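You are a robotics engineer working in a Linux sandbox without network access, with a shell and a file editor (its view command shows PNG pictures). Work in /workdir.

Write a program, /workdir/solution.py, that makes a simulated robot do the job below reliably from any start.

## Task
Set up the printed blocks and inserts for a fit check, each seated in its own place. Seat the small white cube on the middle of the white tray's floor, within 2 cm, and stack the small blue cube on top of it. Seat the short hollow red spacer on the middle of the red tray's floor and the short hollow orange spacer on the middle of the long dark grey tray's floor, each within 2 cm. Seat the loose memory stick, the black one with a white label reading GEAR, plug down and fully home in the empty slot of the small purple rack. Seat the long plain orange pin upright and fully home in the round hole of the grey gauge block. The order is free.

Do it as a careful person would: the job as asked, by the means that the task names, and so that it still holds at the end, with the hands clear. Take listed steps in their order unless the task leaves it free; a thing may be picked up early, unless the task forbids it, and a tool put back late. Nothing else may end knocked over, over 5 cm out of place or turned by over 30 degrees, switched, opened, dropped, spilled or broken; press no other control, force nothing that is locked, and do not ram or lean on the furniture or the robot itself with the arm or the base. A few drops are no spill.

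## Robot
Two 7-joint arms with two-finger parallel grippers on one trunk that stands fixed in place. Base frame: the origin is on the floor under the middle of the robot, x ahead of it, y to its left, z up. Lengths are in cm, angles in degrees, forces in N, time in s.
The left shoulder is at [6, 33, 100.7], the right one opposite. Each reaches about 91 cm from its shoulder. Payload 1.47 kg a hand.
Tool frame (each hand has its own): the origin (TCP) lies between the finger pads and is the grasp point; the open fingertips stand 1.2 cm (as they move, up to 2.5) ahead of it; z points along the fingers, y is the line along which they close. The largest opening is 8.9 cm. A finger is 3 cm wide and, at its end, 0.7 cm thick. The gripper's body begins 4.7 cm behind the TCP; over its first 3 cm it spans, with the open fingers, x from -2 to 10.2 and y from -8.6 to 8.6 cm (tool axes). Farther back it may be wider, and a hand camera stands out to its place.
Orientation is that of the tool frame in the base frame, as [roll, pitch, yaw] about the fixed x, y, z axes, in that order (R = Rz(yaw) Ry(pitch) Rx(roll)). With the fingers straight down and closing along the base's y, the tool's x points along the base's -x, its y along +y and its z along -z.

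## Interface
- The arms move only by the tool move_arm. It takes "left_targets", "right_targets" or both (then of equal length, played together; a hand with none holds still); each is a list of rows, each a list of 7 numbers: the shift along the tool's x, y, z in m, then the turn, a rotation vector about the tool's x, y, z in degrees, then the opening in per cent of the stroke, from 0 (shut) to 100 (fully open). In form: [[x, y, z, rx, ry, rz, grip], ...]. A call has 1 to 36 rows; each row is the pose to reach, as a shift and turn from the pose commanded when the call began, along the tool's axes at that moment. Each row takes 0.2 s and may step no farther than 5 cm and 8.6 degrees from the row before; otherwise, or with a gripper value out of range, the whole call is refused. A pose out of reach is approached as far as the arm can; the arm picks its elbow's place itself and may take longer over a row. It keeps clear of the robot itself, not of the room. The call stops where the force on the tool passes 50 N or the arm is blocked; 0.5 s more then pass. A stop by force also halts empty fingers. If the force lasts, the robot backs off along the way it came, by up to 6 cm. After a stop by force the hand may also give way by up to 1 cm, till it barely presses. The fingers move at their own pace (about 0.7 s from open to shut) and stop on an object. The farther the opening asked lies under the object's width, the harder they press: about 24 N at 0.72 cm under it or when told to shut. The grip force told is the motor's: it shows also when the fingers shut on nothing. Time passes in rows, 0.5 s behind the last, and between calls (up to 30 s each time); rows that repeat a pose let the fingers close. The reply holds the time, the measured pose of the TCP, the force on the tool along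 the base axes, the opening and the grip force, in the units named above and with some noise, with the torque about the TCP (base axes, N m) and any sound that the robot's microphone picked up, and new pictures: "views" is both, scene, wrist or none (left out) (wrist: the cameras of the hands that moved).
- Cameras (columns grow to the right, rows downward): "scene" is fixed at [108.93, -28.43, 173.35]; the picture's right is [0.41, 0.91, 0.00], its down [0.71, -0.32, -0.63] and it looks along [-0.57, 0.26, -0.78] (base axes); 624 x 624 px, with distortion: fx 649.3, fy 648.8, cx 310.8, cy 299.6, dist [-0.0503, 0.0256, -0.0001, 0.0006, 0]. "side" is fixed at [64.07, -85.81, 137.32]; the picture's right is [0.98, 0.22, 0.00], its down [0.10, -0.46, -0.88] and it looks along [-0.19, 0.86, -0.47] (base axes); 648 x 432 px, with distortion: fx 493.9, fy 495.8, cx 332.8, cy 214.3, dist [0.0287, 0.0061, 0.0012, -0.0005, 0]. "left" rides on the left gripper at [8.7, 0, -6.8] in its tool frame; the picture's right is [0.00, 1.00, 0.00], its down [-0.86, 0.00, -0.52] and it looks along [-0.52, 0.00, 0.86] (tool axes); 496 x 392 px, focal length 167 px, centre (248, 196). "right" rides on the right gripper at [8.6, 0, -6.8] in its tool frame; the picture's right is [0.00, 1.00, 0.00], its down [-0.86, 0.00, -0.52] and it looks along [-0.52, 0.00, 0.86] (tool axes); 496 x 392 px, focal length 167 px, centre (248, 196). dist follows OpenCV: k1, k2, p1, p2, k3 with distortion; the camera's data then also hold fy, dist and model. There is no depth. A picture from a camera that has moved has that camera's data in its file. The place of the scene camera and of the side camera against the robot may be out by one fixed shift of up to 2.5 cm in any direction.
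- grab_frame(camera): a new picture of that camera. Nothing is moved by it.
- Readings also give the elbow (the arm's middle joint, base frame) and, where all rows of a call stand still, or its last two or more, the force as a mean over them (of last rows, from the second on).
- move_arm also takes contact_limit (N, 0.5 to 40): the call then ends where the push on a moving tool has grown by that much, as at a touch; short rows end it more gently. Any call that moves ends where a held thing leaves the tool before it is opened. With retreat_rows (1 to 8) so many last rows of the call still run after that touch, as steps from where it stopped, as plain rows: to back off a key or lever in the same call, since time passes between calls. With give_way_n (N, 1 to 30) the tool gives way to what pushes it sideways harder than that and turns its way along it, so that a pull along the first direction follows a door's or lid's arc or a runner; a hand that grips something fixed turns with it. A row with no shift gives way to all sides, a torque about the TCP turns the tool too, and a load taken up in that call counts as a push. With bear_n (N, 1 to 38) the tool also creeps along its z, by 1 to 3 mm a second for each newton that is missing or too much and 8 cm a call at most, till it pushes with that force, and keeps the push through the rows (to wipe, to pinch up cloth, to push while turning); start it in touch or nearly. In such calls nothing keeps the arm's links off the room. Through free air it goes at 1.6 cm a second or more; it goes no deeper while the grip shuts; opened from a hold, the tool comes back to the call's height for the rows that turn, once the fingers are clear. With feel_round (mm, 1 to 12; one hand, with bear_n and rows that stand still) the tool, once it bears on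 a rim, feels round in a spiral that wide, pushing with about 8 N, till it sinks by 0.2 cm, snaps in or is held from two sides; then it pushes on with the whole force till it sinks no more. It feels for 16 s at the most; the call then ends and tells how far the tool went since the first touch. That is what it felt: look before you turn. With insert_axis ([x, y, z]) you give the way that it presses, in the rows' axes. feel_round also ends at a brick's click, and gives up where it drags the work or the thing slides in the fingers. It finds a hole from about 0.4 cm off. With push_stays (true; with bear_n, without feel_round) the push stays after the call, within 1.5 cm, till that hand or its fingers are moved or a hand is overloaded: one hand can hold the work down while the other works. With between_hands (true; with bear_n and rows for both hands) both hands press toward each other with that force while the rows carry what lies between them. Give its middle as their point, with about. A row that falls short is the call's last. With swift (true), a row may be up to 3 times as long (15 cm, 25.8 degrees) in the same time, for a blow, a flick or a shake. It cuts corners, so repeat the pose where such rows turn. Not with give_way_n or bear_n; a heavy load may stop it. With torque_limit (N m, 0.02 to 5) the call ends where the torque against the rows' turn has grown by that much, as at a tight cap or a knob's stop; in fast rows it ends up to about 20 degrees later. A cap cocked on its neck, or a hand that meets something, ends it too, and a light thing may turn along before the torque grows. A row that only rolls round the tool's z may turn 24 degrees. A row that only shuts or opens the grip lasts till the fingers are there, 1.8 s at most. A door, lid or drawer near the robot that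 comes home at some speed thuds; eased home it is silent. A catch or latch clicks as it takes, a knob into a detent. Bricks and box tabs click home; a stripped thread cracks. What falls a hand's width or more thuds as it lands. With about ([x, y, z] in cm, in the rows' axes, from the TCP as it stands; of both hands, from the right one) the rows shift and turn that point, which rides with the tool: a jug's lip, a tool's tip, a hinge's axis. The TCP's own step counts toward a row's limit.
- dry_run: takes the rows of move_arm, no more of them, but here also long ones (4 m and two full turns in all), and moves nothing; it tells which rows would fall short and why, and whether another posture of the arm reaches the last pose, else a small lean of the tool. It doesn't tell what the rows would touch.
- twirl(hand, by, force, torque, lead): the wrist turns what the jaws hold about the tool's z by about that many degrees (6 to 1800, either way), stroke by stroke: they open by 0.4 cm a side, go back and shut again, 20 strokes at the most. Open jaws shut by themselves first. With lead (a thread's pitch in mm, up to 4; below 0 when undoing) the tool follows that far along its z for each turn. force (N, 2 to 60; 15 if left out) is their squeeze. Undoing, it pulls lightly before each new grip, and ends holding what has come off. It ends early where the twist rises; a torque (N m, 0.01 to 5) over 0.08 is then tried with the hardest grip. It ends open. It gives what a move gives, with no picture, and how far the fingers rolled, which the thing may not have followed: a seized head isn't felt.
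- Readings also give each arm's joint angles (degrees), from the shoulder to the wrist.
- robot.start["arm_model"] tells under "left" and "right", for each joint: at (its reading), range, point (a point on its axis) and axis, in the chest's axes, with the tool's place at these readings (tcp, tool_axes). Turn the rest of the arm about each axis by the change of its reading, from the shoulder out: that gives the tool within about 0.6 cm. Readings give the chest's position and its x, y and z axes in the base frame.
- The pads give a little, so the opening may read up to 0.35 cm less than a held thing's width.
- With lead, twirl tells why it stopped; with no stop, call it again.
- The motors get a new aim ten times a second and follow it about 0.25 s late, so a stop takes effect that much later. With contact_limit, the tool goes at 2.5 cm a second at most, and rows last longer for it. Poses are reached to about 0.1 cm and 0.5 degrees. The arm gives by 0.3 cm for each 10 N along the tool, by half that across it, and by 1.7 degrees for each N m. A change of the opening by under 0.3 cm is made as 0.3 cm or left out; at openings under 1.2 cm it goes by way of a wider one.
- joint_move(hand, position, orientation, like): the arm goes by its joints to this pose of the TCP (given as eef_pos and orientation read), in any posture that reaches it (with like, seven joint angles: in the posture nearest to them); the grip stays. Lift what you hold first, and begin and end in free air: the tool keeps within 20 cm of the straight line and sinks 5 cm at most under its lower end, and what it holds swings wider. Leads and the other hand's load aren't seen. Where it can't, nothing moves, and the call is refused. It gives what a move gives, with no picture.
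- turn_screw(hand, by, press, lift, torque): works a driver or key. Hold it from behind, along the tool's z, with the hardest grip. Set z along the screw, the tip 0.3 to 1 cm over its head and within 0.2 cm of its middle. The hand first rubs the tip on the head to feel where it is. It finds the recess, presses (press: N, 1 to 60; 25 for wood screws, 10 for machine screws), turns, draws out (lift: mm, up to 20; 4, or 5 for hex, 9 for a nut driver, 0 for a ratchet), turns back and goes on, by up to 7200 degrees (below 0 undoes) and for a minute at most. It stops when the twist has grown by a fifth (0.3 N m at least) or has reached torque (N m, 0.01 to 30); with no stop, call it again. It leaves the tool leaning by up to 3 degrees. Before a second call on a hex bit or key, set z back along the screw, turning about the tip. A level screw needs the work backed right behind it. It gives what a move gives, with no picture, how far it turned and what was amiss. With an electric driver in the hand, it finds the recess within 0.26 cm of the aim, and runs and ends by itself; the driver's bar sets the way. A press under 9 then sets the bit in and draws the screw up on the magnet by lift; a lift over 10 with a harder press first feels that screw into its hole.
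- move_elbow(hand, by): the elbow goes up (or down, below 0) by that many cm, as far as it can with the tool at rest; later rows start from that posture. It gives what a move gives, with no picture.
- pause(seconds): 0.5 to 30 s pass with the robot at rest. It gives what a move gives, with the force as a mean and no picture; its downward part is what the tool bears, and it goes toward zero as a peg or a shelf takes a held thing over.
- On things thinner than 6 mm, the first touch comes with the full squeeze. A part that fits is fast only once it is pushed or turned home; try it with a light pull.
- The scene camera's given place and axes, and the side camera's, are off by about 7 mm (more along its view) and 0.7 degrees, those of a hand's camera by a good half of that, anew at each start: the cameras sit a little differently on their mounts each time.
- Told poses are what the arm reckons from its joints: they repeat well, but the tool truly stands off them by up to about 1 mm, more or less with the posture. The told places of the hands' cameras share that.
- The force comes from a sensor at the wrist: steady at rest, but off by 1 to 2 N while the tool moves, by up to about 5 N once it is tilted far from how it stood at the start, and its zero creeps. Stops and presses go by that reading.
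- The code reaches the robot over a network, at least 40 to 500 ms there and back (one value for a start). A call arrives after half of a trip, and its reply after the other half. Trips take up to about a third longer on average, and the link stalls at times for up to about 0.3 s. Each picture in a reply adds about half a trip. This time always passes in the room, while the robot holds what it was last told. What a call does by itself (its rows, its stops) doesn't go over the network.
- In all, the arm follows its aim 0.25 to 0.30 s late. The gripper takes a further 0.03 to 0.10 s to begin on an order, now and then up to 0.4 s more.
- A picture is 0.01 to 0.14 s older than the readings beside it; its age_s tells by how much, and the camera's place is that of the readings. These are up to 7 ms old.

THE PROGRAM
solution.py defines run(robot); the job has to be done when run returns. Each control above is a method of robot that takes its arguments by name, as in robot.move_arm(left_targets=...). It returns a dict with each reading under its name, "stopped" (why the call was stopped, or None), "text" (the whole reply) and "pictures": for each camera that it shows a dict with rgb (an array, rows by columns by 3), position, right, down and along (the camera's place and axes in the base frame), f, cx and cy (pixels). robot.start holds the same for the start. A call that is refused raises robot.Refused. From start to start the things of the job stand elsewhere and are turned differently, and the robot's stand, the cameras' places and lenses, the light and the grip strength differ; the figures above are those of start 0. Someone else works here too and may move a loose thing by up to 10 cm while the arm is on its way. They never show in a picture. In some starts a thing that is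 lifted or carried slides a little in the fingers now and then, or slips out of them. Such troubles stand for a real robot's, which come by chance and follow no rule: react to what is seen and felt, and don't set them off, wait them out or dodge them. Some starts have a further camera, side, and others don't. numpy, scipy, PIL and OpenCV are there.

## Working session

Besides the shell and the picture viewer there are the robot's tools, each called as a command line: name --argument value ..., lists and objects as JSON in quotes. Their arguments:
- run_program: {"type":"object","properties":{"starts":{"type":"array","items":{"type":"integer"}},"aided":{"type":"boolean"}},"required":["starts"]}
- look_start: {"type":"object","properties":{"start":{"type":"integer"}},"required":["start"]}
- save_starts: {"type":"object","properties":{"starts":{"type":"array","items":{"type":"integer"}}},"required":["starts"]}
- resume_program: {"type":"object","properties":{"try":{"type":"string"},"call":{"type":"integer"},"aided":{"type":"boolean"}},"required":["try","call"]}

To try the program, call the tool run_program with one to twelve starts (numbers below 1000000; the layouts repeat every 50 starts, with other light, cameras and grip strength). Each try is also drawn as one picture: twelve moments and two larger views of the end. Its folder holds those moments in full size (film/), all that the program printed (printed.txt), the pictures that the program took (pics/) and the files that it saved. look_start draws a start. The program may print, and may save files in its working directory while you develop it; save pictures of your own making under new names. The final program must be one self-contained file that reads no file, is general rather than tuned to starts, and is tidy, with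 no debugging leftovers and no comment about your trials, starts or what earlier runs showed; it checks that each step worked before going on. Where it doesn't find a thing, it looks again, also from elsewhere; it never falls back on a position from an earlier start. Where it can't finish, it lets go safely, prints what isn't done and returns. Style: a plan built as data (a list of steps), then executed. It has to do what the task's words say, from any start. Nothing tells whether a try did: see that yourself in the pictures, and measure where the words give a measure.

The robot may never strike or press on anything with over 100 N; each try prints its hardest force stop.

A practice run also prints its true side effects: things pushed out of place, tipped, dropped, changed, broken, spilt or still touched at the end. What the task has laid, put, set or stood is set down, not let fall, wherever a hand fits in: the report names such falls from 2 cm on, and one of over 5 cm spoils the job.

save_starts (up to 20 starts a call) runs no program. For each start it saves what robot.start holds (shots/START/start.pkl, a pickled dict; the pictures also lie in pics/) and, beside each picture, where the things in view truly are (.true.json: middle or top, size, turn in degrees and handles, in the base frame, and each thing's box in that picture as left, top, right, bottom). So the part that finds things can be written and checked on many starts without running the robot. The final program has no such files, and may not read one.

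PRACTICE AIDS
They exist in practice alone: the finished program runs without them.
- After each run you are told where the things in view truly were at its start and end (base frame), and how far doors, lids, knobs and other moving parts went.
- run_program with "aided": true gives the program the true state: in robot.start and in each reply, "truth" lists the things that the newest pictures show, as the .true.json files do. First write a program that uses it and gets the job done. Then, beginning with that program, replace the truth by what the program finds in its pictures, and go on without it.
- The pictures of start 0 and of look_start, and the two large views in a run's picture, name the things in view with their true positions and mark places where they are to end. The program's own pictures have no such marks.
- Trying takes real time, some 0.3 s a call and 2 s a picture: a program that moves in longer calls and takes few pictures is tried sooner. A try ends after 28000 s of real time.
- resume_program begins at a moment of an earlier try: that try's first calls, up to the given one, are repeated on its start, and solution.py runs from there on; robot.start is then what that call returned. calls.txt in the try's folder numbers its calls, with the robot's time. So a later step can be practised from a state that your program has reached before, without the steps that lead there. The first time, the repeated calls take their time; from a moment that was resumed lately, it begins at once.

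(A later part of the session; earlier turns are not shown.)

```bash
cd /workdir && cat parts/c_vision.py
```

```text
# --------------------------------------------------------------------------------------- pictures

# Colours against the bench's, as ranges of lightness, chroma (both logarithmic) and hue.
COLOURS = {
    "bench": ((-0.45, 0.12), (0, 0.03), None),
    "white": ((0.12, 1), (0, 0.2), None),
    "steel": ((-0.3, 1), (0, 0.2), None),
    "grey": ((-0.45, 0.08), (0.1, 0.2), (-160, -125)),
    "dark": ((-1.2, -0.45), (0, 0.2), None),
    "black": ((-4, -0.4), (0, 0.2), None),
    "hole": ((-4, -0.7), (0, 3), None),
    "red": ((-1.2, 0.3), (0.45, 3), (-8, 10)),
    "orange": ((-0.7, 0.5), (0.4, 3), (19, 38)),
    "blue": ((-0.8, 0.6), (0.45, 3), (-172, -150)),
    "purple": ((-1.4, -0.1), (0.3, 0.7), (-58, -22)),
}
DIRECTIONS = 8                      # edges are sorted into so many directions


@dataclass(frozen=True)
class Edges:
    """Points along the edges of a thing, in its own axes."""
    points: np.ndarray
    tangents: np.ndarray
    normals: np.ndarray             # of the two faces that meet at each point
    smooth: np.ndarray              # the side of a round part, which is an edge only in outline
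    part: np.ndarray

    def showing(self, eye):
        """Which points face an eye that is given in the thing's own axes."""
        facing = np.einsum("nfk,...k->...nf", self.normals, eye) > np.einsum("nfk,nk->nf", self.normals, self.points)
        return facing.any(-1) & ~(self.smooth & facing.all(-1))


@cache
def edges_of(name, spacing=None):
    kind, found = KINDS[name], []
    spacing = spacing or max(0.3, max(kind.size) / 30)
    for index, part in enumerate(kind.parts):
        for ring in [part.ring] + [part.hollow] * (part.hollow is not None):
            tops = np.column_stack([ring, np.full(len(ring), part.top)])
            sides = np.cross(np.roll(tops, -1, 0) - tops, UP)
            sides /= np.linalg.norm(sides, axis=1, keepdims=True)
            drop = (part.bottom - part.top) * UP
            for k, (a, b) in enumerate(zip(tops, np.roll(tops, -1, 0))):
                lines = [(a, b, (UP, sides[k] if ring is part.ring else UP), False)]
                if ring is part.ring and part.floor is None:
                    lines += [(a + drop, b + drop, (-UP, sides[k]), False), (a, a + drop, (sides[k - 1], sides[k]), len(ring) > 4)]
                for begin, end, normals, smooth in lines:
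                    length = np.linalg.norm(end - begin)
                    count = max(round(length / spacing), k % max(1, round(spacing / length)) == 0)
                    found += [(begin + (end - begin) * (t + 0.5) / count, (end - begin) / length, normals, smooth, index)
                              for t in range(count)]
    return Edges(*map(np.array, zip(*found)))


@dataclass(frozen=True)
class Patch:
    """Points on one face of a thing, in its own axes."""
    points: np.ndarray
    normal: np.ndarray
    colour: str
    part: int


@cache
def patches_of(name):
    patches = []
    for index, part in enumerate(KINDS[name].parts):
        middle, corners = part.ring.mean(0), part.ring[::len(part.ring) // 4]
        height = part.top if part.floor is None else part.floor
        patches.append(Patch(np.array([[*(middle + 0.65 * (corner - middle)), height] for corner in corners]), UP, part.colour, index))
        if part.floor is not None:
            continue
        if part.hollow is not None and KINDS[name].bare:
            patches.append(Patch(np.array([[*part.hollow.mean(0), part.top]]), UP, "hole", index))
        for turn in range(0, 360, 90) if part.colour != "white" else ():
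            normal, aside = level(turn), level(turn + 90)
            out, wide = (((part.ring - middle) @ way[:2]).max() for way in (normal, aside))
            shifts = (-0.75 * wide, 0.75 * wide) if len(part.ring) == 4 else (0,)
            points = [out * normal + shift * aside + [*middle, part.bottom + t * (part.top - part.bottom)]
                      for shift in shifts for t in (0.15, 0.5, 0.85)]
            patches.append(Patch(np.array(points), normal, part.colour, index))
    return patches


def blocked(pose, boxes, points, eye):
    """Which points are hidden from the eye by boxes that are given in a pose's own axes."""
    start = pose.local(points)
    way = pose.local(eye) - start + 1e-9
    hidden = np.zeros(points.shape[:-1], bool)
    for low, high in boxes:
        a, b = (low - start) / way, (high - start) / way
        hidden |= np.minimum(a, b).max(-1).clip(0.01) < np.maximum(a, b).min(-1).clip(None, 1)
    return hidden


def bounds(part, margin):
    return part.corners.min(0) - [margin, margin, 0], part.corners.max(0) + [margin, margin, 0]


def within(values, limits, softness):
    return np.clip(1 - np.maximum(limits[0] - values, values - limits[1]) / softness, 0, 1)


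class View:
    """A picture from a hand's camera."""

    def __init__(self, arm):
        picture = arm.reading["pictures"][arm.hand]
        self.arm, self.hand, self.opening = arm, arm.pose, float(arm.read("grip_width"))
        self.told_axes = np.array([picture[key] for key in ("right", "down", "along")], float)
        self.told_at = self.hand.at + arm.mount @ self.told_axes
        self.focal, self.centre = picture["f"], np.array([picture["cx"], picture["cy"]]) - 0.5
        self.slack = np.zeros(3)    # how far the hand truly stood off its reading
        self.rgb = cv2.GaussianBlur(np.float32(picture["rgb"]), (0, 0), 0.6)
        self.bench_colour, self.maps = np.full(3, 170.0), {}
        self.open_to_sight = np.zeros(self.rgb.shape[:2], np.uint8)
        self.open_to_sight[4:-4, 4:-4] = 1
        margin = 0.1 if arm.mount_error.any() else 0.7
        for low, high in hand_boxes(self.opening)[:9]:
            self.paint(self.open_to_sight, self.hand.place(skin(low - margin, high + margin, 3)), 0)

    @property
    def at(self):
        return self.told_at + self.arm.mount_error[:3] @ self.told_axes + self.slack

    @property
    def axes(self):
        return cv2.Rodrigues(self.arm.mount_error[3:])[0].T @ self.told_axes

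    def project(self, points):
        local = (points - self.at) @ self.axes.T
        return np.where(local[..., 2:] > 0.1, self.centre + self.focal * local[..., :2] / np.maximum(local[..., 2:], 0.1), -1e4)

    def nearness(self, points):
        return (25 / np.linalg.norm(points - self.at, axis=-1)) ** 3

    def overlooks(self, points):
        """Which points it shows from close above."""
        sights = self.at - points
        return self.shows(points) & (np.linalg.norm(sights, axis=-1) < np.minimum(40, 2 * sights[..., 2]))

    def paint(self, picture, points, value):
        """Sets the pixels that a convex body covers."""
        pixels = self.project(points)
        if len(pixels := pixels[pixels[:, 0] > -1e4]):
            cv2.fillConvexPoly(picture, cv2.convexHull(np.int32(np.rint(pixels))), value)

    def index(self, pixels):
        columns, rows = np.moveaxis(np.rint(pixels).astype(int), -1, 0)
        return rows.clip(0, self.rgb.shape[0] - 1), columns.clip(0, self.rgb.shape[1] - 1)

    def shows(self, points):
        """Which points are inside the picture and not behind the hand."""
        return self.open_to_sight[self.index(self.project(points))] > 0

    def balance(self, bench_points):
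        """Takes the colour at these points as the bench's."""
        bench_points = bench_points[self.shows(bench_points)]
        if len(bench_points) > 20:
            self.bench_colour, self.maps = np.median(self.rgb[self.index(self.project(bench_points))], axis=0), {}

    def colour_map(self, colour):
        """How well each pixel matches a colour, from 0 to 1."""
        if colour not in self.maps:
            red, green, blue = np.moveaxis(np.log((self.rgb + 10) / np.float32(self.bench_colour + 10)), -1, 0)
            a, b = red - (green + blue) / 2, 0.866 * (green - blue)
            light = np.maximum(np.maximum(red, green), blue)
            if colour == "white":       # which in a shadow is only lighter than what is round it
                light += cv2.medianBlur(np.uint8(-200 * light.clip(-0.6, 0)), 51) / np.float32(200)
            lightness, chroma, hue = COLOURS[colour]
            match = within(light, lightness, 0.25) * within(np.hypot(a, b), chroma, 0.08)
            self.maps[colour] = match * within(np.degrees(np.arctan2(b, a)), hue, 8) if hue else match
        return self.maps[colour]

    def bench_map(self):
        """Which pixels have the bench's colour and are as smooth as it is."""
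        plain, grey = self.colour_map("bench") > 0.5, self.rgb.mean(2) / np.float32(self.bench_colour.mean())
        roughness = cv2.GaussianBlur(np.hypot(*(cv2.Sobel(grey, -1, *order, scale=1 / 8) for order in ((1, 0), (0, 1)))), (0, 0), 1.2)
        smooth = roughness < 0.012 + 2 * np.median(roughness[plain])
        return cv2.dilate(cv2.morphologyEx(np.uint8(plain & smooth), cv2.MORPH_OPEN, np.ones((5, 5))), np.ones((5, 5))) & plain

    def edge_map(self, tolerance):
        """For each direction and pixel, how clear an edge there is within so many pixels, from 0 to 1."""
        if tolerance not in self.maps:
            across, down = (cv2.Sobel(self.rgb, -1, *order, scale=1 / 8 / self.bench_colour.mean()) for order in ((1, 0), (0, 1)))
            slopes = np.array([np.linalg.norm(across * np.cos(angle) + down * np.sin(angle), axis=2)
                               for angle in np.float32(np.arange(DIRECTIONS) * np.pi / DIRECTIONS)])
            aligned = slopes * (slopes > 0.85 * slopes.max(0))
            kernel = cv2.getStructuringElement(cv2.MORPH_ELLIPSE, (2 * tolerance + 1,) * 2)
            self.maps[tolerance] = np.array([cv2.dilate(slope ** 2 / (slope ** 2 + 0.04 ** 2), kernel) for slope in aligned])
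        return self.maps[tolerance]

    def colour_evidence(self, patches, ats, axes):
        """For many poses of a thing at once: the summed colour matches, and how many points showed."""
        total = count = 0
        for patch in patches:
            where = self.index(self.project(ats[:, None] + patch.points @ axes.transpose(0, 2, 1)))
            total = total + (self.colour_map(patch.colour)[where] * self.open_to_sight[where]).sum(1)
            count = count + self.open_to_sight[where].sum(1)
        return np.array([total, count]) * self.nearness(ats)

    def edge_evidence(self, edges, ats, axes, tolerance):
        """For many poses of a thing at once: the summed edge matches, and how many points showed."""
        points = ats[:, None] + edges.points @ axes.transpose(0, 2, 1)
        pixels = self.project(points)
        along = self.project(points + 0.1 * edges.tangents @ axes.transpose(0, 2, 1)) - pixels
        direction = np.rint(np.arctan2(along[..., 0], -along[..., 1]) * DIRECTIONS / np.pi).astype(int) % DIRECTIONS
        where = self.index(pixels)
        seen = edges.showing(np.einsum("nk,nkj->nj", self.at - ats, axes)) * self.open_to_sight[where]
        return np.array([(self.edge_map(tolerance)[(direction, *where)] * seen).sum(1), seen.sum(1)]) * self.nearness(ats)

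    def unhidden(self, name, pose, features, others):
        """Which points of a thing's edges or patch are hidden neither by its other parts nor by other things."""
        points = pose.place(features.points)
        seen = self.shows(points)
        for index, part in enumerate(KINDS[name].parts):
            seen &= (features.part == index) | ~blocked(pose, [bounds(part, 0.05)], points, self.at)
        for other, there in others.items():
            if other != name:
                seen &= ~blocked(there, [bounds(part, 0.15) for part in KINDS[other].parts if part.floor is None], points, self.at)
        return seen

    def colour_matches(self, name, pose, others):
        """How well each colour of a thing shows on the face where it shows best; empty if all faces are hidden."""
        matches, eye = {}, pose.local(self.at)
        for patch in patches_of(name):
            toward = eye - patch.points[0]
            if toward @ patch.normal > 0.2 * np.linalg.norm(toward) and (seen := self.unhidden(name, pose, patch, others)).mean() > 0.4:
                match = self.colour_map(patch.colour)[self.index(self.project(pose.place(patch.points[seen])))].mean()
                matches[patch.colour] = max(match, matches.get(patch.colour, 0))
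        return list(matches.values())

    def sight(self, name, pose, others, reach):
        """Looks for the true edges of a thing, up to so many pixels to both sides of where the pose has them."""
        edges = edges_of(name)
        points, facing = pose.place(edges.points), edges.showing(pose.local(self.at))
        seen = facing & self.unhidden(name, pose, edges, others)
        share = seen.sum() / facing.sum()
        pixels = self.project(points)
        along = self.project(points + 0.1 * edges.tangents @ pose.axes.T) - pixels
        length = np.linalg.norm(along, axis=1)
        seen &= length > 0.02 * self.focal / np.linalg.norm(pose.at - self.at)
        if seen.sum() < 10 or share < 0.25:
            return None
        pixels, along = pixels[seen], along[seen] / length[seen, None]
        normals, offsets = along[:, ::-1] * [1, -1], np.arange(-reach - 1, reach + 1.1, 0.5)
        lines = pixels[:, None] + offsets[:, None] * normals[:, None]
        left, centre, right = (cv2.remap(self.rgb, np.float32(lines + side * along[:, None]), None, cv2.INTER_LINEAR) / self.bench_colour.mean()
                               for side in (-1, 0, 1))
        profile = (left + centre + right) / 3
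        slope = np.linalg.norm(profile[:, 2:] - profile[:, :-2], axis=2)
        before, middle, after, offsets = slope[:, :-2], slope[:, 1:-1], slope[:, 2:], offsets[2:-2]
        askew = np.linalg.norm(right - left, axis=2)[:, 2:-2]
        faint = 0.015 + 0.025 * profile[:, 2:-2].mean(2).clip(0, 1)
        strength = middle ** 2 / (middle ** 2 + askew ** 2 + faint ** 2) * (middle >= before) * (middle > after)
        best = np.arange(len(pixels)), (np.sqrt(middle) * strength * np.exp(-0.5 * (offsets / reach) ** 2)).argmax(1)
        fine = 0.25 * (after - before)[best] / np.maximum((2 * middle - before - after)[best], 1e-6)
        found = pixels + (offsets[best[1]] + fine.clip(-0.5, 0.5))[:, None] * normals
        return Sighting(self, edges.points[seen], found, normals, strength[best], share)


@dataclass(frozen=True)
class Sighting:
    """The edges of a thing as one view shows them."""
    view: View
    points: np.ndarray
    pixels: np.ndarray
    normals: np.ndarray
    strength: np.ndarray
    share: float                    # how much of the thing is not hidden

    def misfit(self, pose):
        return ((self.view.project(pose.place(self.points)) - self.pixels) * self.normals).sum(1)

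    def agreement(self, pose):
        return self.strength * np.exp(-0.5 * self.misfit(pose) ** 2)

    def linearised(self, pose, spread):
        """The weighted misfits, and how they grow with a shift and turn of the thing and of the camera."""
        view, points = self.view, pose.place(self.points)
        local = (points - view.at) @ view.axes.T
        depth = np.maximum(local[:, 2:], 0.1)
        slope = view.focal / depth * np.hstack([self.normals, -(self.normals * local[:, :2]).sum(1, keepdims=True) / depth])
        in_base, misfit = slope @ view.axes, self.misfit(pose)
        weight = self.strength / np.sqrt(1 + (misfit / spread) ** 2)
        by_thing = np.hstack([in_base, np.cross(points - pose.at, in_base)])
        by_camera = -np.hstack([slope, np.cross(local, slope)])
        return misfit * weight, by_thing * weight[:, None], by_camera * weight[:, None]


# ---------------------------------------------------------------------------------- finding things

def fitted(name, pose, views, others, doubt):
    """Draws a pose onto the edges in the views; returns it with the sightings.

    The doubt is how far it may be off ahead, sideways, upward, in heading and in lean.
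    """
    ahead, side, none = level(pose.heading), level(pose.heading + 90), np.zeros(3)
    degree, turns = np.radians(1), KINDS[name].period or pose.lying
    ways = np.array([[*ahead, *none], [*side, *none], [*UP, *none], [*none, *(UP * degree * bool(turns))], [*none, *(-side * degree)]]).T * doubt
    start, change, sightings = pose, np.zeros(5), []
    for reach in (4, 3, 2, 1.5, 1.5):
        sightings = [sighting for view in views if (sighting := view.sight(name, pose, others, reach))]
        for _ in range(2):
            normal, pull = np.eye(5), change.copy()
            for sighting in sightings:
                misfit, by_thing, _ = sighting.linearised(pose, reach / 3)
                normal += (by_thing @ ways).T @ (by_thing @ ways)
                pull += (by_thing @ ways).T @ misfit
            change = change - np.linalg.solve(normal, pull)
            pose = Pose(start.at + (ways @ change)[:3], start.heading + change[3] * doubt[3], start.lean + change[4] * doubt[4])
    return pose, sightings


def likeness(name, pose, sightings, others):
    """How well the edges and colours that show bear out a pose, from 0 to 1. Near views count most."""
    scores = [sighting.agreement(pose).mean() * np.mean(sighting.view.colour_matches(name, pose, others) or [0.7])
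              for sighting in sightings]
    weights = [len(sighting.points) * min(sighting.view.nearness(pose.at), 0.7) for sighting in sightings]
    return np.average(scores, weights=weights) if sightings else 0


def candidates(name, views, spots, count=8):
    """The poses in which a thing could be resting on one of these spots, best first."""
    kind, found = KINDS[name], []
    tolerance = 1 if max(kind.size) < 10 else 2
    for lean in kind.leans:
        period = (360 if kind.period else 180) if lean else kind.period
        headings = np.arange(0, period or 1, np.clip(70 / max(kind.size), 3, 15))
        turns = np.array([Pose(None, heading, lean).axes for heading in headings])
        ats = spots + [0, 0, kind.half_height(lean)]
        upper = [patch for patch in patches_of(name) if turns[0][2] @ patch.normal > 0.9]
        near = np.zeros(len(ats), bool)
        for view in views:
            where = view.index(view.project(ats + [0, 0, kind.half_height(lean)]))
            near |= cv2.dilate(view.colour_map(kind.parts[0].colour), np.ones((13, 13)))[where] * view.open_to_sight[where] > 0.7
        which, turn = (grid.ravel() for grid in np.meshgrid(np.flatnonzero(near), np.arange(len(headings))))
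        colour = np.zeros(len(which))
        for batch in np.array_split(np.arange(len(which)), 1 + len(which) // 50000):
            total, seen = sum(view.colour_evidence(upper, ats[which[batch]], turns[turn[batch]]) for view in views)
            colour[batch] = total / (seen + 0.3)
        keep = np.argsort(-colour)[:min(30000, np.sum(colour > 0.35))]
        for spacing, most in ((max(kind.size) / 1.5, 2000), (max(kind.size) / 8, 300)):
            total, seen = sum(view.edge_evidence(edges_of(name, spacing), ats[which[keep]], turns[turn[keep]], tolerance) for view in views)
            score = colour[keep] * total / (seen + 1.5)
            keep, score = keep[np.argsort(-score)[:most]], -np.sort(-score)[:most]
        found += [(value, Pose(ats[which[k]], headings[turn[k]], lean)) for value, k in zip(score, keep)]
    distinct = []
    for _, pose in sorted(found, key=first, reverse=True):
        if len(distinct) < count and not any(alike(kind, pose, other, 0.9, 25) for other in distinct):
            distinct.append(pose)
    return distinct


def alike(kind, pose, other, distance, angle):
    period = (360 if kind.period else 180) if pose.lying else kind.period
    return (np.linalg.norm(pose.at - other.at) < distance and abs(pose.lean - other.lean) < angle
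            and (period == 0 or abs(wrap(pose.heading - other.heading, period)) < angle))


@dataclass(eq=False)
class Track:
    """A thing for as long as it rests in one place."""
    name: str
    pose: Pose
    sightings: list


def adjust(tracks, arms, spread):
    """One step toward the poses, camera mounts and bench height that fit all sightings; returns the bench's rise."""
    views = list({sighting.view: None for track in tracks for sighting in track.sightings})
    doubts = {"bench": [3.0]}
    doubts.update({arm: [0.4] * 3 + [0.008] * 3 for arm in arms})
    doubts.update({view: [0.04] * 3 for view in views})
    doubts.update({track: [3.0, 3.0, 0.5] for track in tracks})
    ends = np.cumsum([len(doubt) for doubt in doubts.values()])
    columns = {key: np.arange(end - len(doubt), end) for (key, doubt), end in zip(doubts.items(), ends)}
    stiffness = np.concatenate(list(doubts.values())) ** -2.0
    normal, pull = np.diag(stiffness), np.zeros(len(stiffness))
    for key, value in [(arm, arm.mount_error) for arm in arms] + [(view, view.slack) for view in views]:
        pull[columns[key]] = value * stiffness[columns[key]]
    for track in tracks:
        for sighting in track.sightings:
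            misfit, by_thing, by_camera = sighting.linearised(track.pose, spread)
            used = np.concatenate([columns[key] for key in (track, "bench", sighting.view.arm, sighting.view)])
            slopes = np.hstack([by_thing[:, [0, 1, 5, 2]], by_camera, -by_thing[:, :3]])
            normal[np.ix_(used, used)] += slopes.T @ slopes
            pull[used] += slopes.T @ misfit
    change = -np.linalg.solve(normal, pull)
    for arm in arms:
        arm.mount_error = arm.mount_error + change[columns[arm]]
    for view in views:
        view.slack = view.slack + change[columns[view]]
    for track in tracks:
        x, y, turn = change[columns[track]]
        track.pose = Pose(track.pose.at + [x, y, change[0]], track.pose.heading + np.degrees(turn), track.pose.lean)
    return change[0]
```

```bash
cd /workdir && cat parts/c_scene.py
```

```text
def grid(step, low=(22, -66), high=(92, 66)):
    """Points all over the part of the bench that the arms may reach, at height 0."""
    x, y = np.meshgrid(np.arange(low[0], high[0], step), np.arange(low[1], high[1], step))
    return np.column_stack([x.ravel(), y.ravel(), np.zeros(x.size)])


RESTING = np.array([1.0, 1.0, 0, 15, 0])    # the doubts of a resting thing's pose
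HELD = np.array([0.2, 0.1, 0.2, 0, 0])      # and of a held one's
# The likeness that a thing needs where it is expected, anywhere in several views, and nearby in a single view.
PLAUSIBLE, CONVINCING, PLAIN = 0.2, 0.45, 0.62


class Scene:
    """What is known of the bench and the things on it."""

    def __init__(self, arms, views):
        self.arms, self.tracks, self.past = arms, {}, []
        self.last = {}              # where each thing that is not tracked now was last, or should be
        self.clutter, self.top = np.zeros(MAP_SHAPE, np.float32), np.ones(MAP_SHAPE, np.uint8)
        self.bare = grid(1.5, (35, -45), (70, 45))
        self.bench = min(np.arange(70.0, 105), key=lambda height: self.disagreement(views, height))

    def disagreement(self, views, height):
        """How differently the views show a level plane."""
        points = self.bare + [0, 0, height]
        points = points[np.all([view.shows(points) for view in views], axis=0)]
        shades = np.array([np.log(view.rgb[view.index(view.project(points))] + 30) for view in views])
        return (shades - np.median(shades, axis=1, keepdims=True)).std(0).mean() if len(points) > 100 else np.inf

    @property
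    def poses(self):
        return {name: track.pose for name, track in self.tracks.items()}

    @property
    def missing(self):
        return [name for name in KINDS if name not in (*self.tracks, *ON_EDGE.values())]

    def heights(self, without=()):
        return height_map(self.clutter + np.float32(self.bench), {name: pose for name, pose in self.poses.items() if name not in without})

    def terrain(self, without=()):
        return Terrain(self.heights(without))

    def balance(self, views):
        points = self.bare[self.heights()[cells(self.bare)] < self.bench + 0.1] + [0, 0, self.bench]
        for view in views:
            view.balance(points)

    def settle(self, spreads=(0.6, 0.6)):
        for spread in spreads:
            self.bench += adjust([*self.tracks.values(), *self.past], self.arms, spread)

    def best(self, name, poses, views, others):
        """Of these guesses, the one that the views bear out best, as its likeness and a new track.

        One that is largely hidden counts for less, as it takes little to mistake something else for it.
        """
        def scored(guess):
            pose, sightings = fitted(name, guess, views, others, RESTING)
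            share = max((sighting.share for sighting in sightings), default=0)
            return likeness(name, pose, sightings, others) * min(1, share / 0.8), Track(name, pose, sightings)

        if not poses:
            return 0, None
        _, track = leader = max(map(scored, poses), key=first)
        nudged = [track.pose.moved(0.7 * level(track.pose.heading + turn)) for turn in range(0, 360, 90)]
        return max([leader, *map(scored, nudged)], key=first)

    def spots(self, name):
        """Where a thing could rest: on the bench, and if it is loose also on a flat thing."""
        points = grid(0.4 if max(KINDS[name].size) < 10 else 1.0) + [0, 0, self.bench]
        if KINDS[name].bare is None:
            return points
        bases = {other: pose for other, pose in self.poses.items() if other != name and KINDS[other].period and not pose.lying}
        points[:, 2] = height_map(np.full(MAP_SHAPE, self.bench, np.float32), bases)[cells(points)]
        others = height_map(np.where(self.clutter > 15, 1000, np.float32(self.bench)), {other: pose for other, pose in self.poses.items() if other != name})
        under = cells(points)
        flat = (cv2.dilate(others, disc(0.4))[under] < points[:, 2] + 0.1) & (cv2.erode(others, disc(0.4))[under] > points[:, 2] - 0.1)
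        return points[flat & (cv2.dilate(self.top, disc(1))[under] > 0)]

    def search(self, name, views, others, where=None):
        """The best pose of a thing in the views, on all its possible spots or on those that a test lets through."""
        spots, (base, home) = self.spots(name), HOMES.get(name, (None, None))
        homes = [replace(self.poses[base], at=self.poses[base].place(home))] if base in self.tracks else []
        if where:
            spots, homes = spots[where(spots)], [pose for pose in homes if where(pose.at)]
        return self.best(name, candidates(name, views, spots) + homes, views, others)

    def calibrate(self, views):
        """Finds roughly how the cameras sit, from things that each view shows plainly by itself."""
        for name in ("blue cube", "rack", "gauge"):
            kind = KINDS[name]
            tracks = [track for score, track in (self.search(name, [view], {}) for view in views) if score > CONVINCING]
            groups = [[other for other in tracks if alike(kind, track.pose, other.pose, 3.5, 15)] for track in tracks]
            if len(group := max(groups, key=len, default=[])) > 1:
                pose = group[0].pose
                turned = [replace(track.pose, heading=pose.heading + wrap(track.pose.heading - pose.heading, kind.period)) for track in group]
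                sightings = [track.sightings[0].view.sight(name, own, {}, 1.5) for track, own in zip(group, turned)]
                self.tracks[name] = Track(name, pose, [sighting for sighting in sightings if sighting])
        self.settle((20, 5, 2, 1, 0.6))
        self.tracks = {}

    def discover(self, names, views):
        """Looks for things all over the views, and fits everything together anew. A doubtful find is kept as a lead."""
        for name in names:
            score, track = self.search(name, views, self.poses)
            if score > CONVINCING:
                self.tracks[name] = track
            elif track:
                self.last[name] = track.pose
        for reach in (3, 2, 1.5):
            for name, track in self.tracks.items():
                track.sightings = [sighting for view in views if (sighting := view.sight(name, track.pose, self.poses, reach))]
            self.settle((reach / 3,) * 2)
        self.balance(views)
        self.map_clutter(views)

    def forget(self, name):
        if track := self.tracks.pop(name, None):
            self.past.append(track)
            self.last[name] = track.pose

    def check(self, name, view, load):
        """Checks a thing against a new view, and forgets it unless it is where it was expected or plainly nearby."""
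        others, old = {**self.poses, **load}, self.tracks.get(name)
        expected = old.pose if old else self.last[name]
        from_above = view.at[2] > expected.at[2] + 5
        if old and not (from_above and view.sight(name, expected, others, 1.5) and view.colour_matches(name, expected, others)):
            return
        track = Track(name, *fitted(name, expected, [view], others, RESTING))
        score = likeness(name, track.pose, track.sightings, others) * alike(KINDS[name], track.pose, expected, 0.5, 20)
        rival_score, rival = self.search(name, [view], others, lambda spots: np.linalg.norm(spots - expected.at, axis=-1) < 12)
        if rival_score > max(score + 0.08, PLAIN):
            score, track = rival_score, rival
        if score < PLAUSIBLE:
            self.forget(name)
        elif old and alike(KINDS[name], track.pose, old.pose, 1, 20) and np.abs(track.sightings[0].misfit(old.pose)).mean() < 2:
            old.sightings += track.sightings
        else:
            self.forget(name)
            self.tracks[name] = track
        self.settle()

    def find(self, name, newest, earlier, load):
        """Whether a lost thing is found where a new view and an earlier one both overlook the bench."""
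        earlier = sorted(earlier, key=lambda view: np.linalg.norm(view.at - newest.at))[:3]
        score, track = self.search(name, [newest, *earlier], {**self.poses, **load},
                                   lambda spots: newest.overlooks(spots) & np.any([view.overlooks(spots) for view in earlier], axis=0))
        if score > CONVINCING and len(track.sightings) > 1:
            self.tracks[name] = track
            self.settle()
        return name in self.tracks

    def hold_seen(self, name, hold, view):
        """The hold as the hand's camera shows it; a slide counts only across the line of sight, where it shows well."""
        known = view.hand.carried(hold)
        guesses = [known.moved(view.hand.axes @ [x, 0, z]) for x, z in ((0, 0), (0, -0.6), (-0.6, 0), (0.6, 0), (0, -1.2))]
        fits = [fitted(name, guess, [view], {}, HELD) for guess in guesses]
        scores = [sightings[0].agreement(pose).mean() - 0.1 * np.linalg.norm(pose.at - known.at) if sightings else 0 for pose, sightings in fits]
        pose, sightings = fits[np.argmax(scores)]
        if max(scores) < 0.3 or np.abs(sightings[0].misfit(known) - sightings[0].misfit(pose)).mean() < 1.2:
            return hold
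        slide, sight = (view.hand.local(pose.at) - hold.at) * [1, 0, 1], hold.at - CAMERA
        return hold.moved(slide - sight * (slide @ sight) / (sight @ sight))

    def free_spots(self, name):
        """Roomy spots on the bare bench between the arms, best first."""
        free = np.uint8((self.heights(without=[name]) < self.bench + 0.1) & (self.top > 0))
        room = CELL * cv2.distanceTransform(free, cv2.DIST_L2, 5)[cells(self.bare)]
        costs = np.hypot(self.bare[:, 0] - 46, self.bare[:, 1]) / 10 + 25 / room.clip(0.1, 8)
        spots = []
        for index in np.argsort(costs):
            if room[index] > 4 and len(spots) < 4 and all(np.linalg.norm(self.bare[index] - spot) > 5 for spot in spots):
                spots.append(self.bare[index])
        return [spot + [0, 0, self.bench] for spot in spots]

    def map_clutter(self, views):
        """Finds the bare bench, and how high at most anything unknown stands on it."""
        masks = []
        for view in views:
            known = np.zeros_like(view.open_to_sight)
            for name, pose in self.poses.items():
                view.paint(known, pose.place(KINDS[name].corners), 1)
            masks.append((view.bench_map() | cv2.dilate(known, np.ones((7, 7)))) & view.open_to_sight)
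        points = np.dstack([*(np.indices(MAP_SHAPE) * CELL + MAP_ORIGIN[:, None, None]), np.zeros(MAP_SHAPE)])[2::5, 2::5]

        def seen_through(height):
            return np.any([mask[view.index(view.project(points + [0, 0, self.bench + height]))] for view, mask in zip(views, masks)], axis=0)

        empty = seen_through(0)
        _, labels, stats, _ = cv2.connectedComponentsWithStats(cv2.morphologyEx(np.uint8(empty), cv2.MORPH_OPEN, np.ones((5, 5))))
        bare = np.uint8(labels == 1 + stats[1:, cv2.CC_STAT_AREA].argmax())
        top = cv2.dilate(cv2.morphologyEx(bare, cv2.MORPH_CLOSE, np.ones((7, 7))), np.ones((3, 3)))
        solid = ~empty & (np.cumsum(bare, axis=0) > 0)
        heights = np.zeros(bare.shape, np.float32)
        for height in (1, 2, 4, 6, 8, 11, 14, 18, 24, 30):
            heights[solid] = height
            solid &= ~seen_through(height)
        count, blobs = cv2.connectedComponents(np.uint8(heights > 0))
        heights = np.float32(ndimage.maximum(heights, blobs, range(count)))[blobs]
        self.clutter, self.top = (np.repeat(np.repeat(coarse, 5, 0), 5, 1) for coarse in (heights, top))
        self.bare = points[cv2.erode(bare, np.ones((3, 3))) > 0]
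```

```bash
cd /workdir && sed -n 1,330p parts/d_job.py
```

```text
# --------------------------------------------------------------------------------------- planning

HOVER = 7.0                         # a hand looks from this high over where it takes a thing
SKIM = 0.2                          # the fingers stay this far over what a lying thing rests on
PLAYS = (1.1, 0.7, 0.3)             # gaps to choose from between each finger and the thing
WIDE_PLAY = 1.9                     # and the gap round one that may lean
SHIFTS = (0, -0.6, 0.6, -1.1, 1.1)  # and how far the fingers may stand off its middle where it is cramped
EASY_REACH = 48.0                   # so far from its shoulder, a hand can lean any way
WIDE_TURN = 120                     # a wider turn is made with the fingers down, where the wrist cannot flip over
ANY_HEADING = tuple(range(0, 360, 15))


@dataclass(frozen=True)
class Goal:
    """The poses, all equally good, in which a thing may end."""
    poses: list
    depth: float = 0.0              # how far it then is down a hole


@dataclass(frozen=True)
class Load:
    """A thing in a hand."""
    name: str
    hold: Pose

    @cached_property
    def corners(self):
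        return self.hold.place(KINDS[self.name].corners)

    @cached_property
    def width(self):
        return round(float(np.ptp(self.corners[:, 1])), 1)

    @property
    def outline(self):
        return np.vstack([hand_points(self.width), self.corners])


@dataclass(frozen=True)
class Route:
    """One way for one arm to bring a thing to its goal."""
    arm: Arm
    load: Load
    play: float
    pick: Pose                      # the hand's pose at the beginning
    leave: Pose                     # and at the end
    cost: float


def same_poses(kind, pose):
    """The poses that describe a resting thing just as well."""
    if pose.lying:
        return [pose, replace(pose, heading=pose.heading + 180, lean=-pose.lean if kind.period else pose.lean)]
    return [replace(pose, heading=pose.heading + turn) for turn in range(0, 360, kind.period or 15)]


@cache
def grips(name, resting, stand_up):
    """For each way to turn the hand to a thing that rests at this lean: its grips as cost, load and play, best first.

    A thing is stood up from a grip near its head. Any other may be taken askew or by its ends as a last resort.
    """
    kind, pose = KINDS[name], Pose(np.zeros(3), 0, resting)
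    if stand_up:
        manners = [(0, lean) for lean in (45, 50, 55, 60) if resting > 0]
    else:
        manners = [(0, lean) for lean in (0, 15, 30, 40)] + [(90 if pose.lying else 45, 0)]
    groups = []
    for twist, lean in manners:
        sin, cos = np.sin(np.radians(lean)), np.cos(np.radians(lean))
        up = (SKIM if pose.lying else kind.bare) + FINGER_HALF_WIDTH * sin - kind.half_height(resting)
        ahead = kind.size[2] / 2 - kind.bare - FINGER_HALF_WIDTH * cos if stand_up else 1.1 * sin
        centred, group = Load(name, Pose(np.zeros(3), -twist, resting - lean)), []
        for shift in SHIFTS[:1] if stand_up else SHIFTS:
            tips = Pose((ahead + shift * (1 - sin)) * level(twist) + up * UP, twist, lean)
            hand = tips.moved(finger_tip(centred.width) * tips.axes[:, 2])
            load = Load(name, centred.hold.moved(hand.local(pose.at)))
            group += [(0.5 / play + 1.3 * abs(shift) + 2.5 * bool(twist), load, play) for play in PLAYS]
        groups.append(sorted(group, key=first))
    return groups


def tightness(terrain, load, pose, play, depth=0.0):
    """How cramped a hand is with its fingers about a resting thing; infinite if either does not fit there."""
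    kind = KINDS[load.name]
    body = pose.raised(depth + 0.3).place(np.vstack([kind.corners * [0.6, 0.6, 1], [0, 0, -kind.size[2] / 2]]))
    room = terrain.room(pose.carrier(load.hold).place(hand_points(load.width + 2 * play)))
    return 0.6 / room if room and (body[:, 2] > terrain.heights[cells(body)]).all() else np.inf


def roomiest(terrain, pose, group):
    """The grip of a group that is best among what stands round the thing."""
    best = np.inf, None, None
    for cost, load, play in group:
        if cost < best[0]:
            best = min(best, (cost + tightness(terrain, load, pose, play), load, play), key=first)
    return best


def endings(terrain, arm, load, goal, leeway=0.0):
    """The poses of a goal in which an arm can leave its load, with their costs, best first.

    The leeway is how much of the hand's margin may be given up.
    """
    found = []
    for pose in goal.poses:
        hand = pose.carrier(load.hold)
        strain = max(arm.strain(hand), arm.strain(hand.raised(HOVER + goal.depth)))
        if strain < np.inf and abs(hand.lean) < 65:
            found.append((strain + tightness(terrain, load, pose.raised(leeway), PLAYS[-1] - leeway, goal.depth), pose))
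    return sorted((entry for entry in found if entry[0] < np.inf), key=first)


def routes(terrain, arms, name, start, goal):
    """The ways to bring a thing from where it rests to a goal with one grip, best first."""
    stand_up = start.lying and not goal.poses[0].lying
    liked_lean = 50 if stand_up else 10 if goal.depth else 30
    best_endings = cache(lambda arm, load: endings(terrain, arm, load, goal)[:2])
    found = []
    for pose in same_poses(KINDS[name], start):
        for group in grips(name, pose.lean, stand_up):
            tight, load, play = roomiest(terrain, pose, group)
            for arm in arms if load else ():
                pick, now = arm.unwound(pose.carrier(load.hold)), arm.pose
                detour = abs(pick.heading - now.heading) / 60 + abs(pick.lean - now.lean) / 30 + np.linalg.norm(pick.at - now.at) / 50
                cost = tight + max(arm.strain(pick), arm.strain(pick.raised(HOVER))) + abs(pick.lean - liked_lean) / 20 + min(detour, 0.8)
                if cost < np.inf:
                    found += [Route(arm, load, play, pick, end.carrier(load.hold), cost + more) for more, end in best_endings(arm, load)]
    return sorted(found, key=lambda route: route.cost)


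def drawn_in(arm, pose):
    """This pose, brought to where the arm reaches it at any lean, but kept over the bench."""
    out = (pose.at - arm.shoulder) * [1, 1, 0]
    ahead = max(out[0] * min(1, EASY_REACH / np.linalg.norm(out)), min(out[0], 0.75 * EASY_REACH))
    aside = np.sign(out[1]) * min(abs(out[1]), np.sqrt(max(0, EASY_REACH ** 2 - ahead ** 2)))
    return pose.moved([ahead, aside, 0] - out)


def way(terrain, arm, start, target, load=None):
    """The poses on the way to a target, clear of everything.

    An empty hand crosses at one height. A load goes slowly, and only as high as it must, so that a fall is short.
    """
    points, pace, slope = (load.outline, 1.5, 0.6) if load else (hand_points(OPEN), 3.0, 0)

    def through(*stops):
        return [pose for a, b in zip(stops, stops[1:]) for pose in a.way_to(b, pace, 6)]

    target = arm.unwound(target)
    turning = [replace(pose, lean=0) for pose in (start, target) if abs(target.heading - start.heading) > WIDE_TURN]
    across = [start, *through(start, *turning, target)]
    if any(arm.strain(pose) == np.inf for pose in across):
        across = [start, *through(start, *(drawn_in(arm, pose) for pose in (start, *turning, target)), target)]
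    needed = np.array([pose.at[2] + terrain.lift_needed(pose.place(points)) for pose in across])
    order = np.arange(len(across))
    heights = (needed - slope * pace * abs(order - order[:, None])).max(1)
    across = [pose.raised(max(0, height - pose.at[2])) for pose, height in zip(across, heights)]
    return through(start, across[0]) + across[1:] + through(across[-1], target)


# ---------------------------------------------------------------------------------------- the job

# Where the hands look from at first: ahead, aside and over the bench, heading (the left hand's) and lean.
SURVEY = [(44, 32, 26, -90, 20), (36, 24, 26, 0, 35)]
# Where they look for a thing that is lost, once its last place has shown nothing.
SWEEP = [(x, y) for y in (0, -25, 25, -48, 48) for x in (42, 62)]
# Where a plug is tried, across and along the slot from where that was seen.
TAPS = sorted(((0.18 * i, 0.22 * j) for i in range(-5, 6) for j in range(-1, 2)), key=lambda tap: np.hypot(tap[0], 2 * tap[1]))


class Job:
    def __init__(self, robot):
        self.arms = [Arm(robot, "left"), Arm(robot, "right")]
        self.outsets = [arm.pose for arm in self.arms]
        self.scene = Scene(self.arms, [View(arm) for arm in self.arms])
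        self.load = self.carrier = None     # what is being carried, and by which arm

    # Moving about

    def load_of(self, arm):
        return self.load if arm is self.carrier else None

    def clear_pose(self, arm, pose):
        """This pose, raised till the hand is well clear of everything."""
        points = self.load.outline if self.load_of(arm) else hand_points(OPEN)
        return pose.raised(max(0, self.scene.terrain().lift_needed(pose.place(points))))

    def way(self, arm, target):
        return way(self.scene.terrain(), arm, arm.pose, target, self.load_of(arm))

    def travel(self, arm, target):
        arm.go(self.way(arm, target))

    def park(self, arm):
        spot = Pose(arm.shoulder * [1, 1, 0] + [21, 19 * arm.side, self.scene.bench + 30], 0, 10)
        if np.linalg.norm(arm.pose.at - spot.at) > 3:
            self.travel(arm, spot)
            arm.untangle()

    def make_way_for(self, arm):
        for other in self.arms:
            if other is not arm:
                self.park(other)

    def reach(self, options):
        """Brings a hand to the best pose that it can get to, of some given as cost, arm and pose; returns arm and pose."""
        for cost, arm, pose in sorted(options, key=first):
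            if cost < np.inf:
                self.make_way_for(arm)
                if arm.can_follow(self.way(arm, pose)):
                    self.travel(arm, pose)
                    return arm, arm.unwound(pose)
        return None, None

    # Looking

    def look(self, arm):
        view = arm.look()
        self.scene.balance([view])
        return view

    @property
    def in_hand(self):
        return {self.load.name: self.carrier.pose.carried(self.load.hold)} if self.load else {}

    def check(self, name, view):
        self.scene.check(name, view, self.in_hand)
        return name in self.scene.tracks

    def inspect(self, point, aside=0):
        """Takes a close view of a point on the bench, with whichever hand suits; None if neither gets there."""
        options = []
        for arm in self.arms:
            heading = arm.bearing(point)
            over = np.array([*point[:2], self.scene.bench + 23]) + aside * level(heading + 90)
            for lean, back in ((30, 3), (10, -3), (40, 10), (45, 20)):
                eye = Pose(over - back * level(heading), heading, lean)
                hand = self.clear_pose(arm, eye.moved(-eye.axes @ CAMERA))
                cost = arm.strain(hand) + abs(back - 3) / 5 + (hand.place(CAMERA)[2] - eye.at[2]) / 3
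                options.append((cost + np.linalg.norm(hand.at - arm.pose.at) / 40, arm, hand))
        arm, _ = self.reach(options)
        return arm and self.look(arm)

    def searching_views(self, names):
        """Yields close views, first round where these things should be and then everywhere, till all are found."""
        leads = [(self.scene.last[name].at, aside) for name in names if name in self.scene.last for aside in (-7, 7, 0)]
        for point, aside in leads + [(point, 0) for point in SWEEP]:
            if set(names) & set(self.scene.missing) and (view := self.inspect(point, aside)):
                yield view

    def survey(self):
        """Finds everything that is not tracked yet, and maps the rest of the bench."""
        scene, views = self.scene, []
        for arm, outset in zip(self.arms, self.outsets):
            stands = [Pose(np.array([ahead, aside * arm.side, scene.bench + height]), heading * arm.side, lean)
                      for ahead, aside, height, heading, lean in SURVEY]
            for stand in (outset, *stands):
                self.travel(arm, stand)
                views.append(arm.look())
        scene.balance(views)
        if not scene.tracks:
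            scene.calibrate(views)
        scene.discover([name for name in scene.missing if KINDS[name].bare is None], views)
        for base, _ in HOMES.values():
            if (pose := scene.poses.get(base) or scene.last.get(base)) and (view := self.inspect(pose.at)):
                views.append(view)
        scene.discover(scene.missing, views)
        for view in self.searching_views(scene.missing):
            views.append(view)
            scene.discover(scene.missing, views)

    def start_afresh(self, keep):
        """Forgets all but these things, with the hands out of the way."""
        for arm in self.arms:
            self.park(arm)
        for name in set(self.scene.tracks) - set(keep):
            self.scene.forget(name)

    def locate(self, name):
        """The pose of a thing, which is searched for if it is not known."""
        views = []
        for view in self.searching_views([name]):
            if views and not self.scene.find(name, view, views, self.in_hand):
                if name in ON_EDGE and self.scene.find(ON_EDGE[name], view, views, self.in_hand):
                    self.push_over(name)
                    raise Mishap(f"the {name} lay on its narrow side")
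            views.append(view)
        if name not in self.scene.tracks:
            raise DeadEnd(f"the {name} is nowhere to be seen")
        return self.scene.poses[name]

    def review(self, *names):
        """Looks once more at those of these things that are taken to be in a known place."""
        view = None
        for name in names:
            if pose := self.scene.poses.get(name):
                if view is None or np.linalg.norm((view.at - pose.at)[:2]) > 12:
                    view = self.inspect(pose.at, aside=6)
                if view:
                    self.check(name, view)

    # Choosing how to move a thing

    def route(self, name, goal):
        """The best route that its arm can really follow, or None. One that a hand is already over comes first."""
        start = self.locate(name)
        terrain, around = self.scene.terrain(without=[name]), self.scene.terrain()
        found = routes(terrain, self.arms, name, start, goal)
        for route in sorted(found, key=lambda route: not route.arm.is_over(route.pick))[:20]:
            arm = route.arm
            self.make_way_for(arm)
            there = way(around, arm, arm.pose, route.pick.raised(HOVER))
            if arm.can_follow(there, [route.pick], way(terrain, arm, route.pick, route.leave, route.load)):
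                return route
        return None

    def spare_goal(self, name):
        """Any roomy spot on the bench."""
        kind = KINDS[name]
        return Goal([Pose(spot + [0, 0, kind.half_height(kind.leans[0])], heading, kind.leans[0])
                     for spot in self.scene.free_spots(name) for heading in ANY_HEADING])

    def relay(self, name, goal):
        """A place on the bench that a thing can be brought to and from which it can go on to its goal, or None."""
        kind, start, terrain = KINDS[name], self.locate(name), self.scene.terrain(without=[name])
        rests = [(0, 0)] * (0 in kind.leans) + [(heading, 90) for heading in (-30, 0, 30)] * start.lying
        found = []
        for spot in self.scene.free_spots(name):
            for heading, lean in rests:
```

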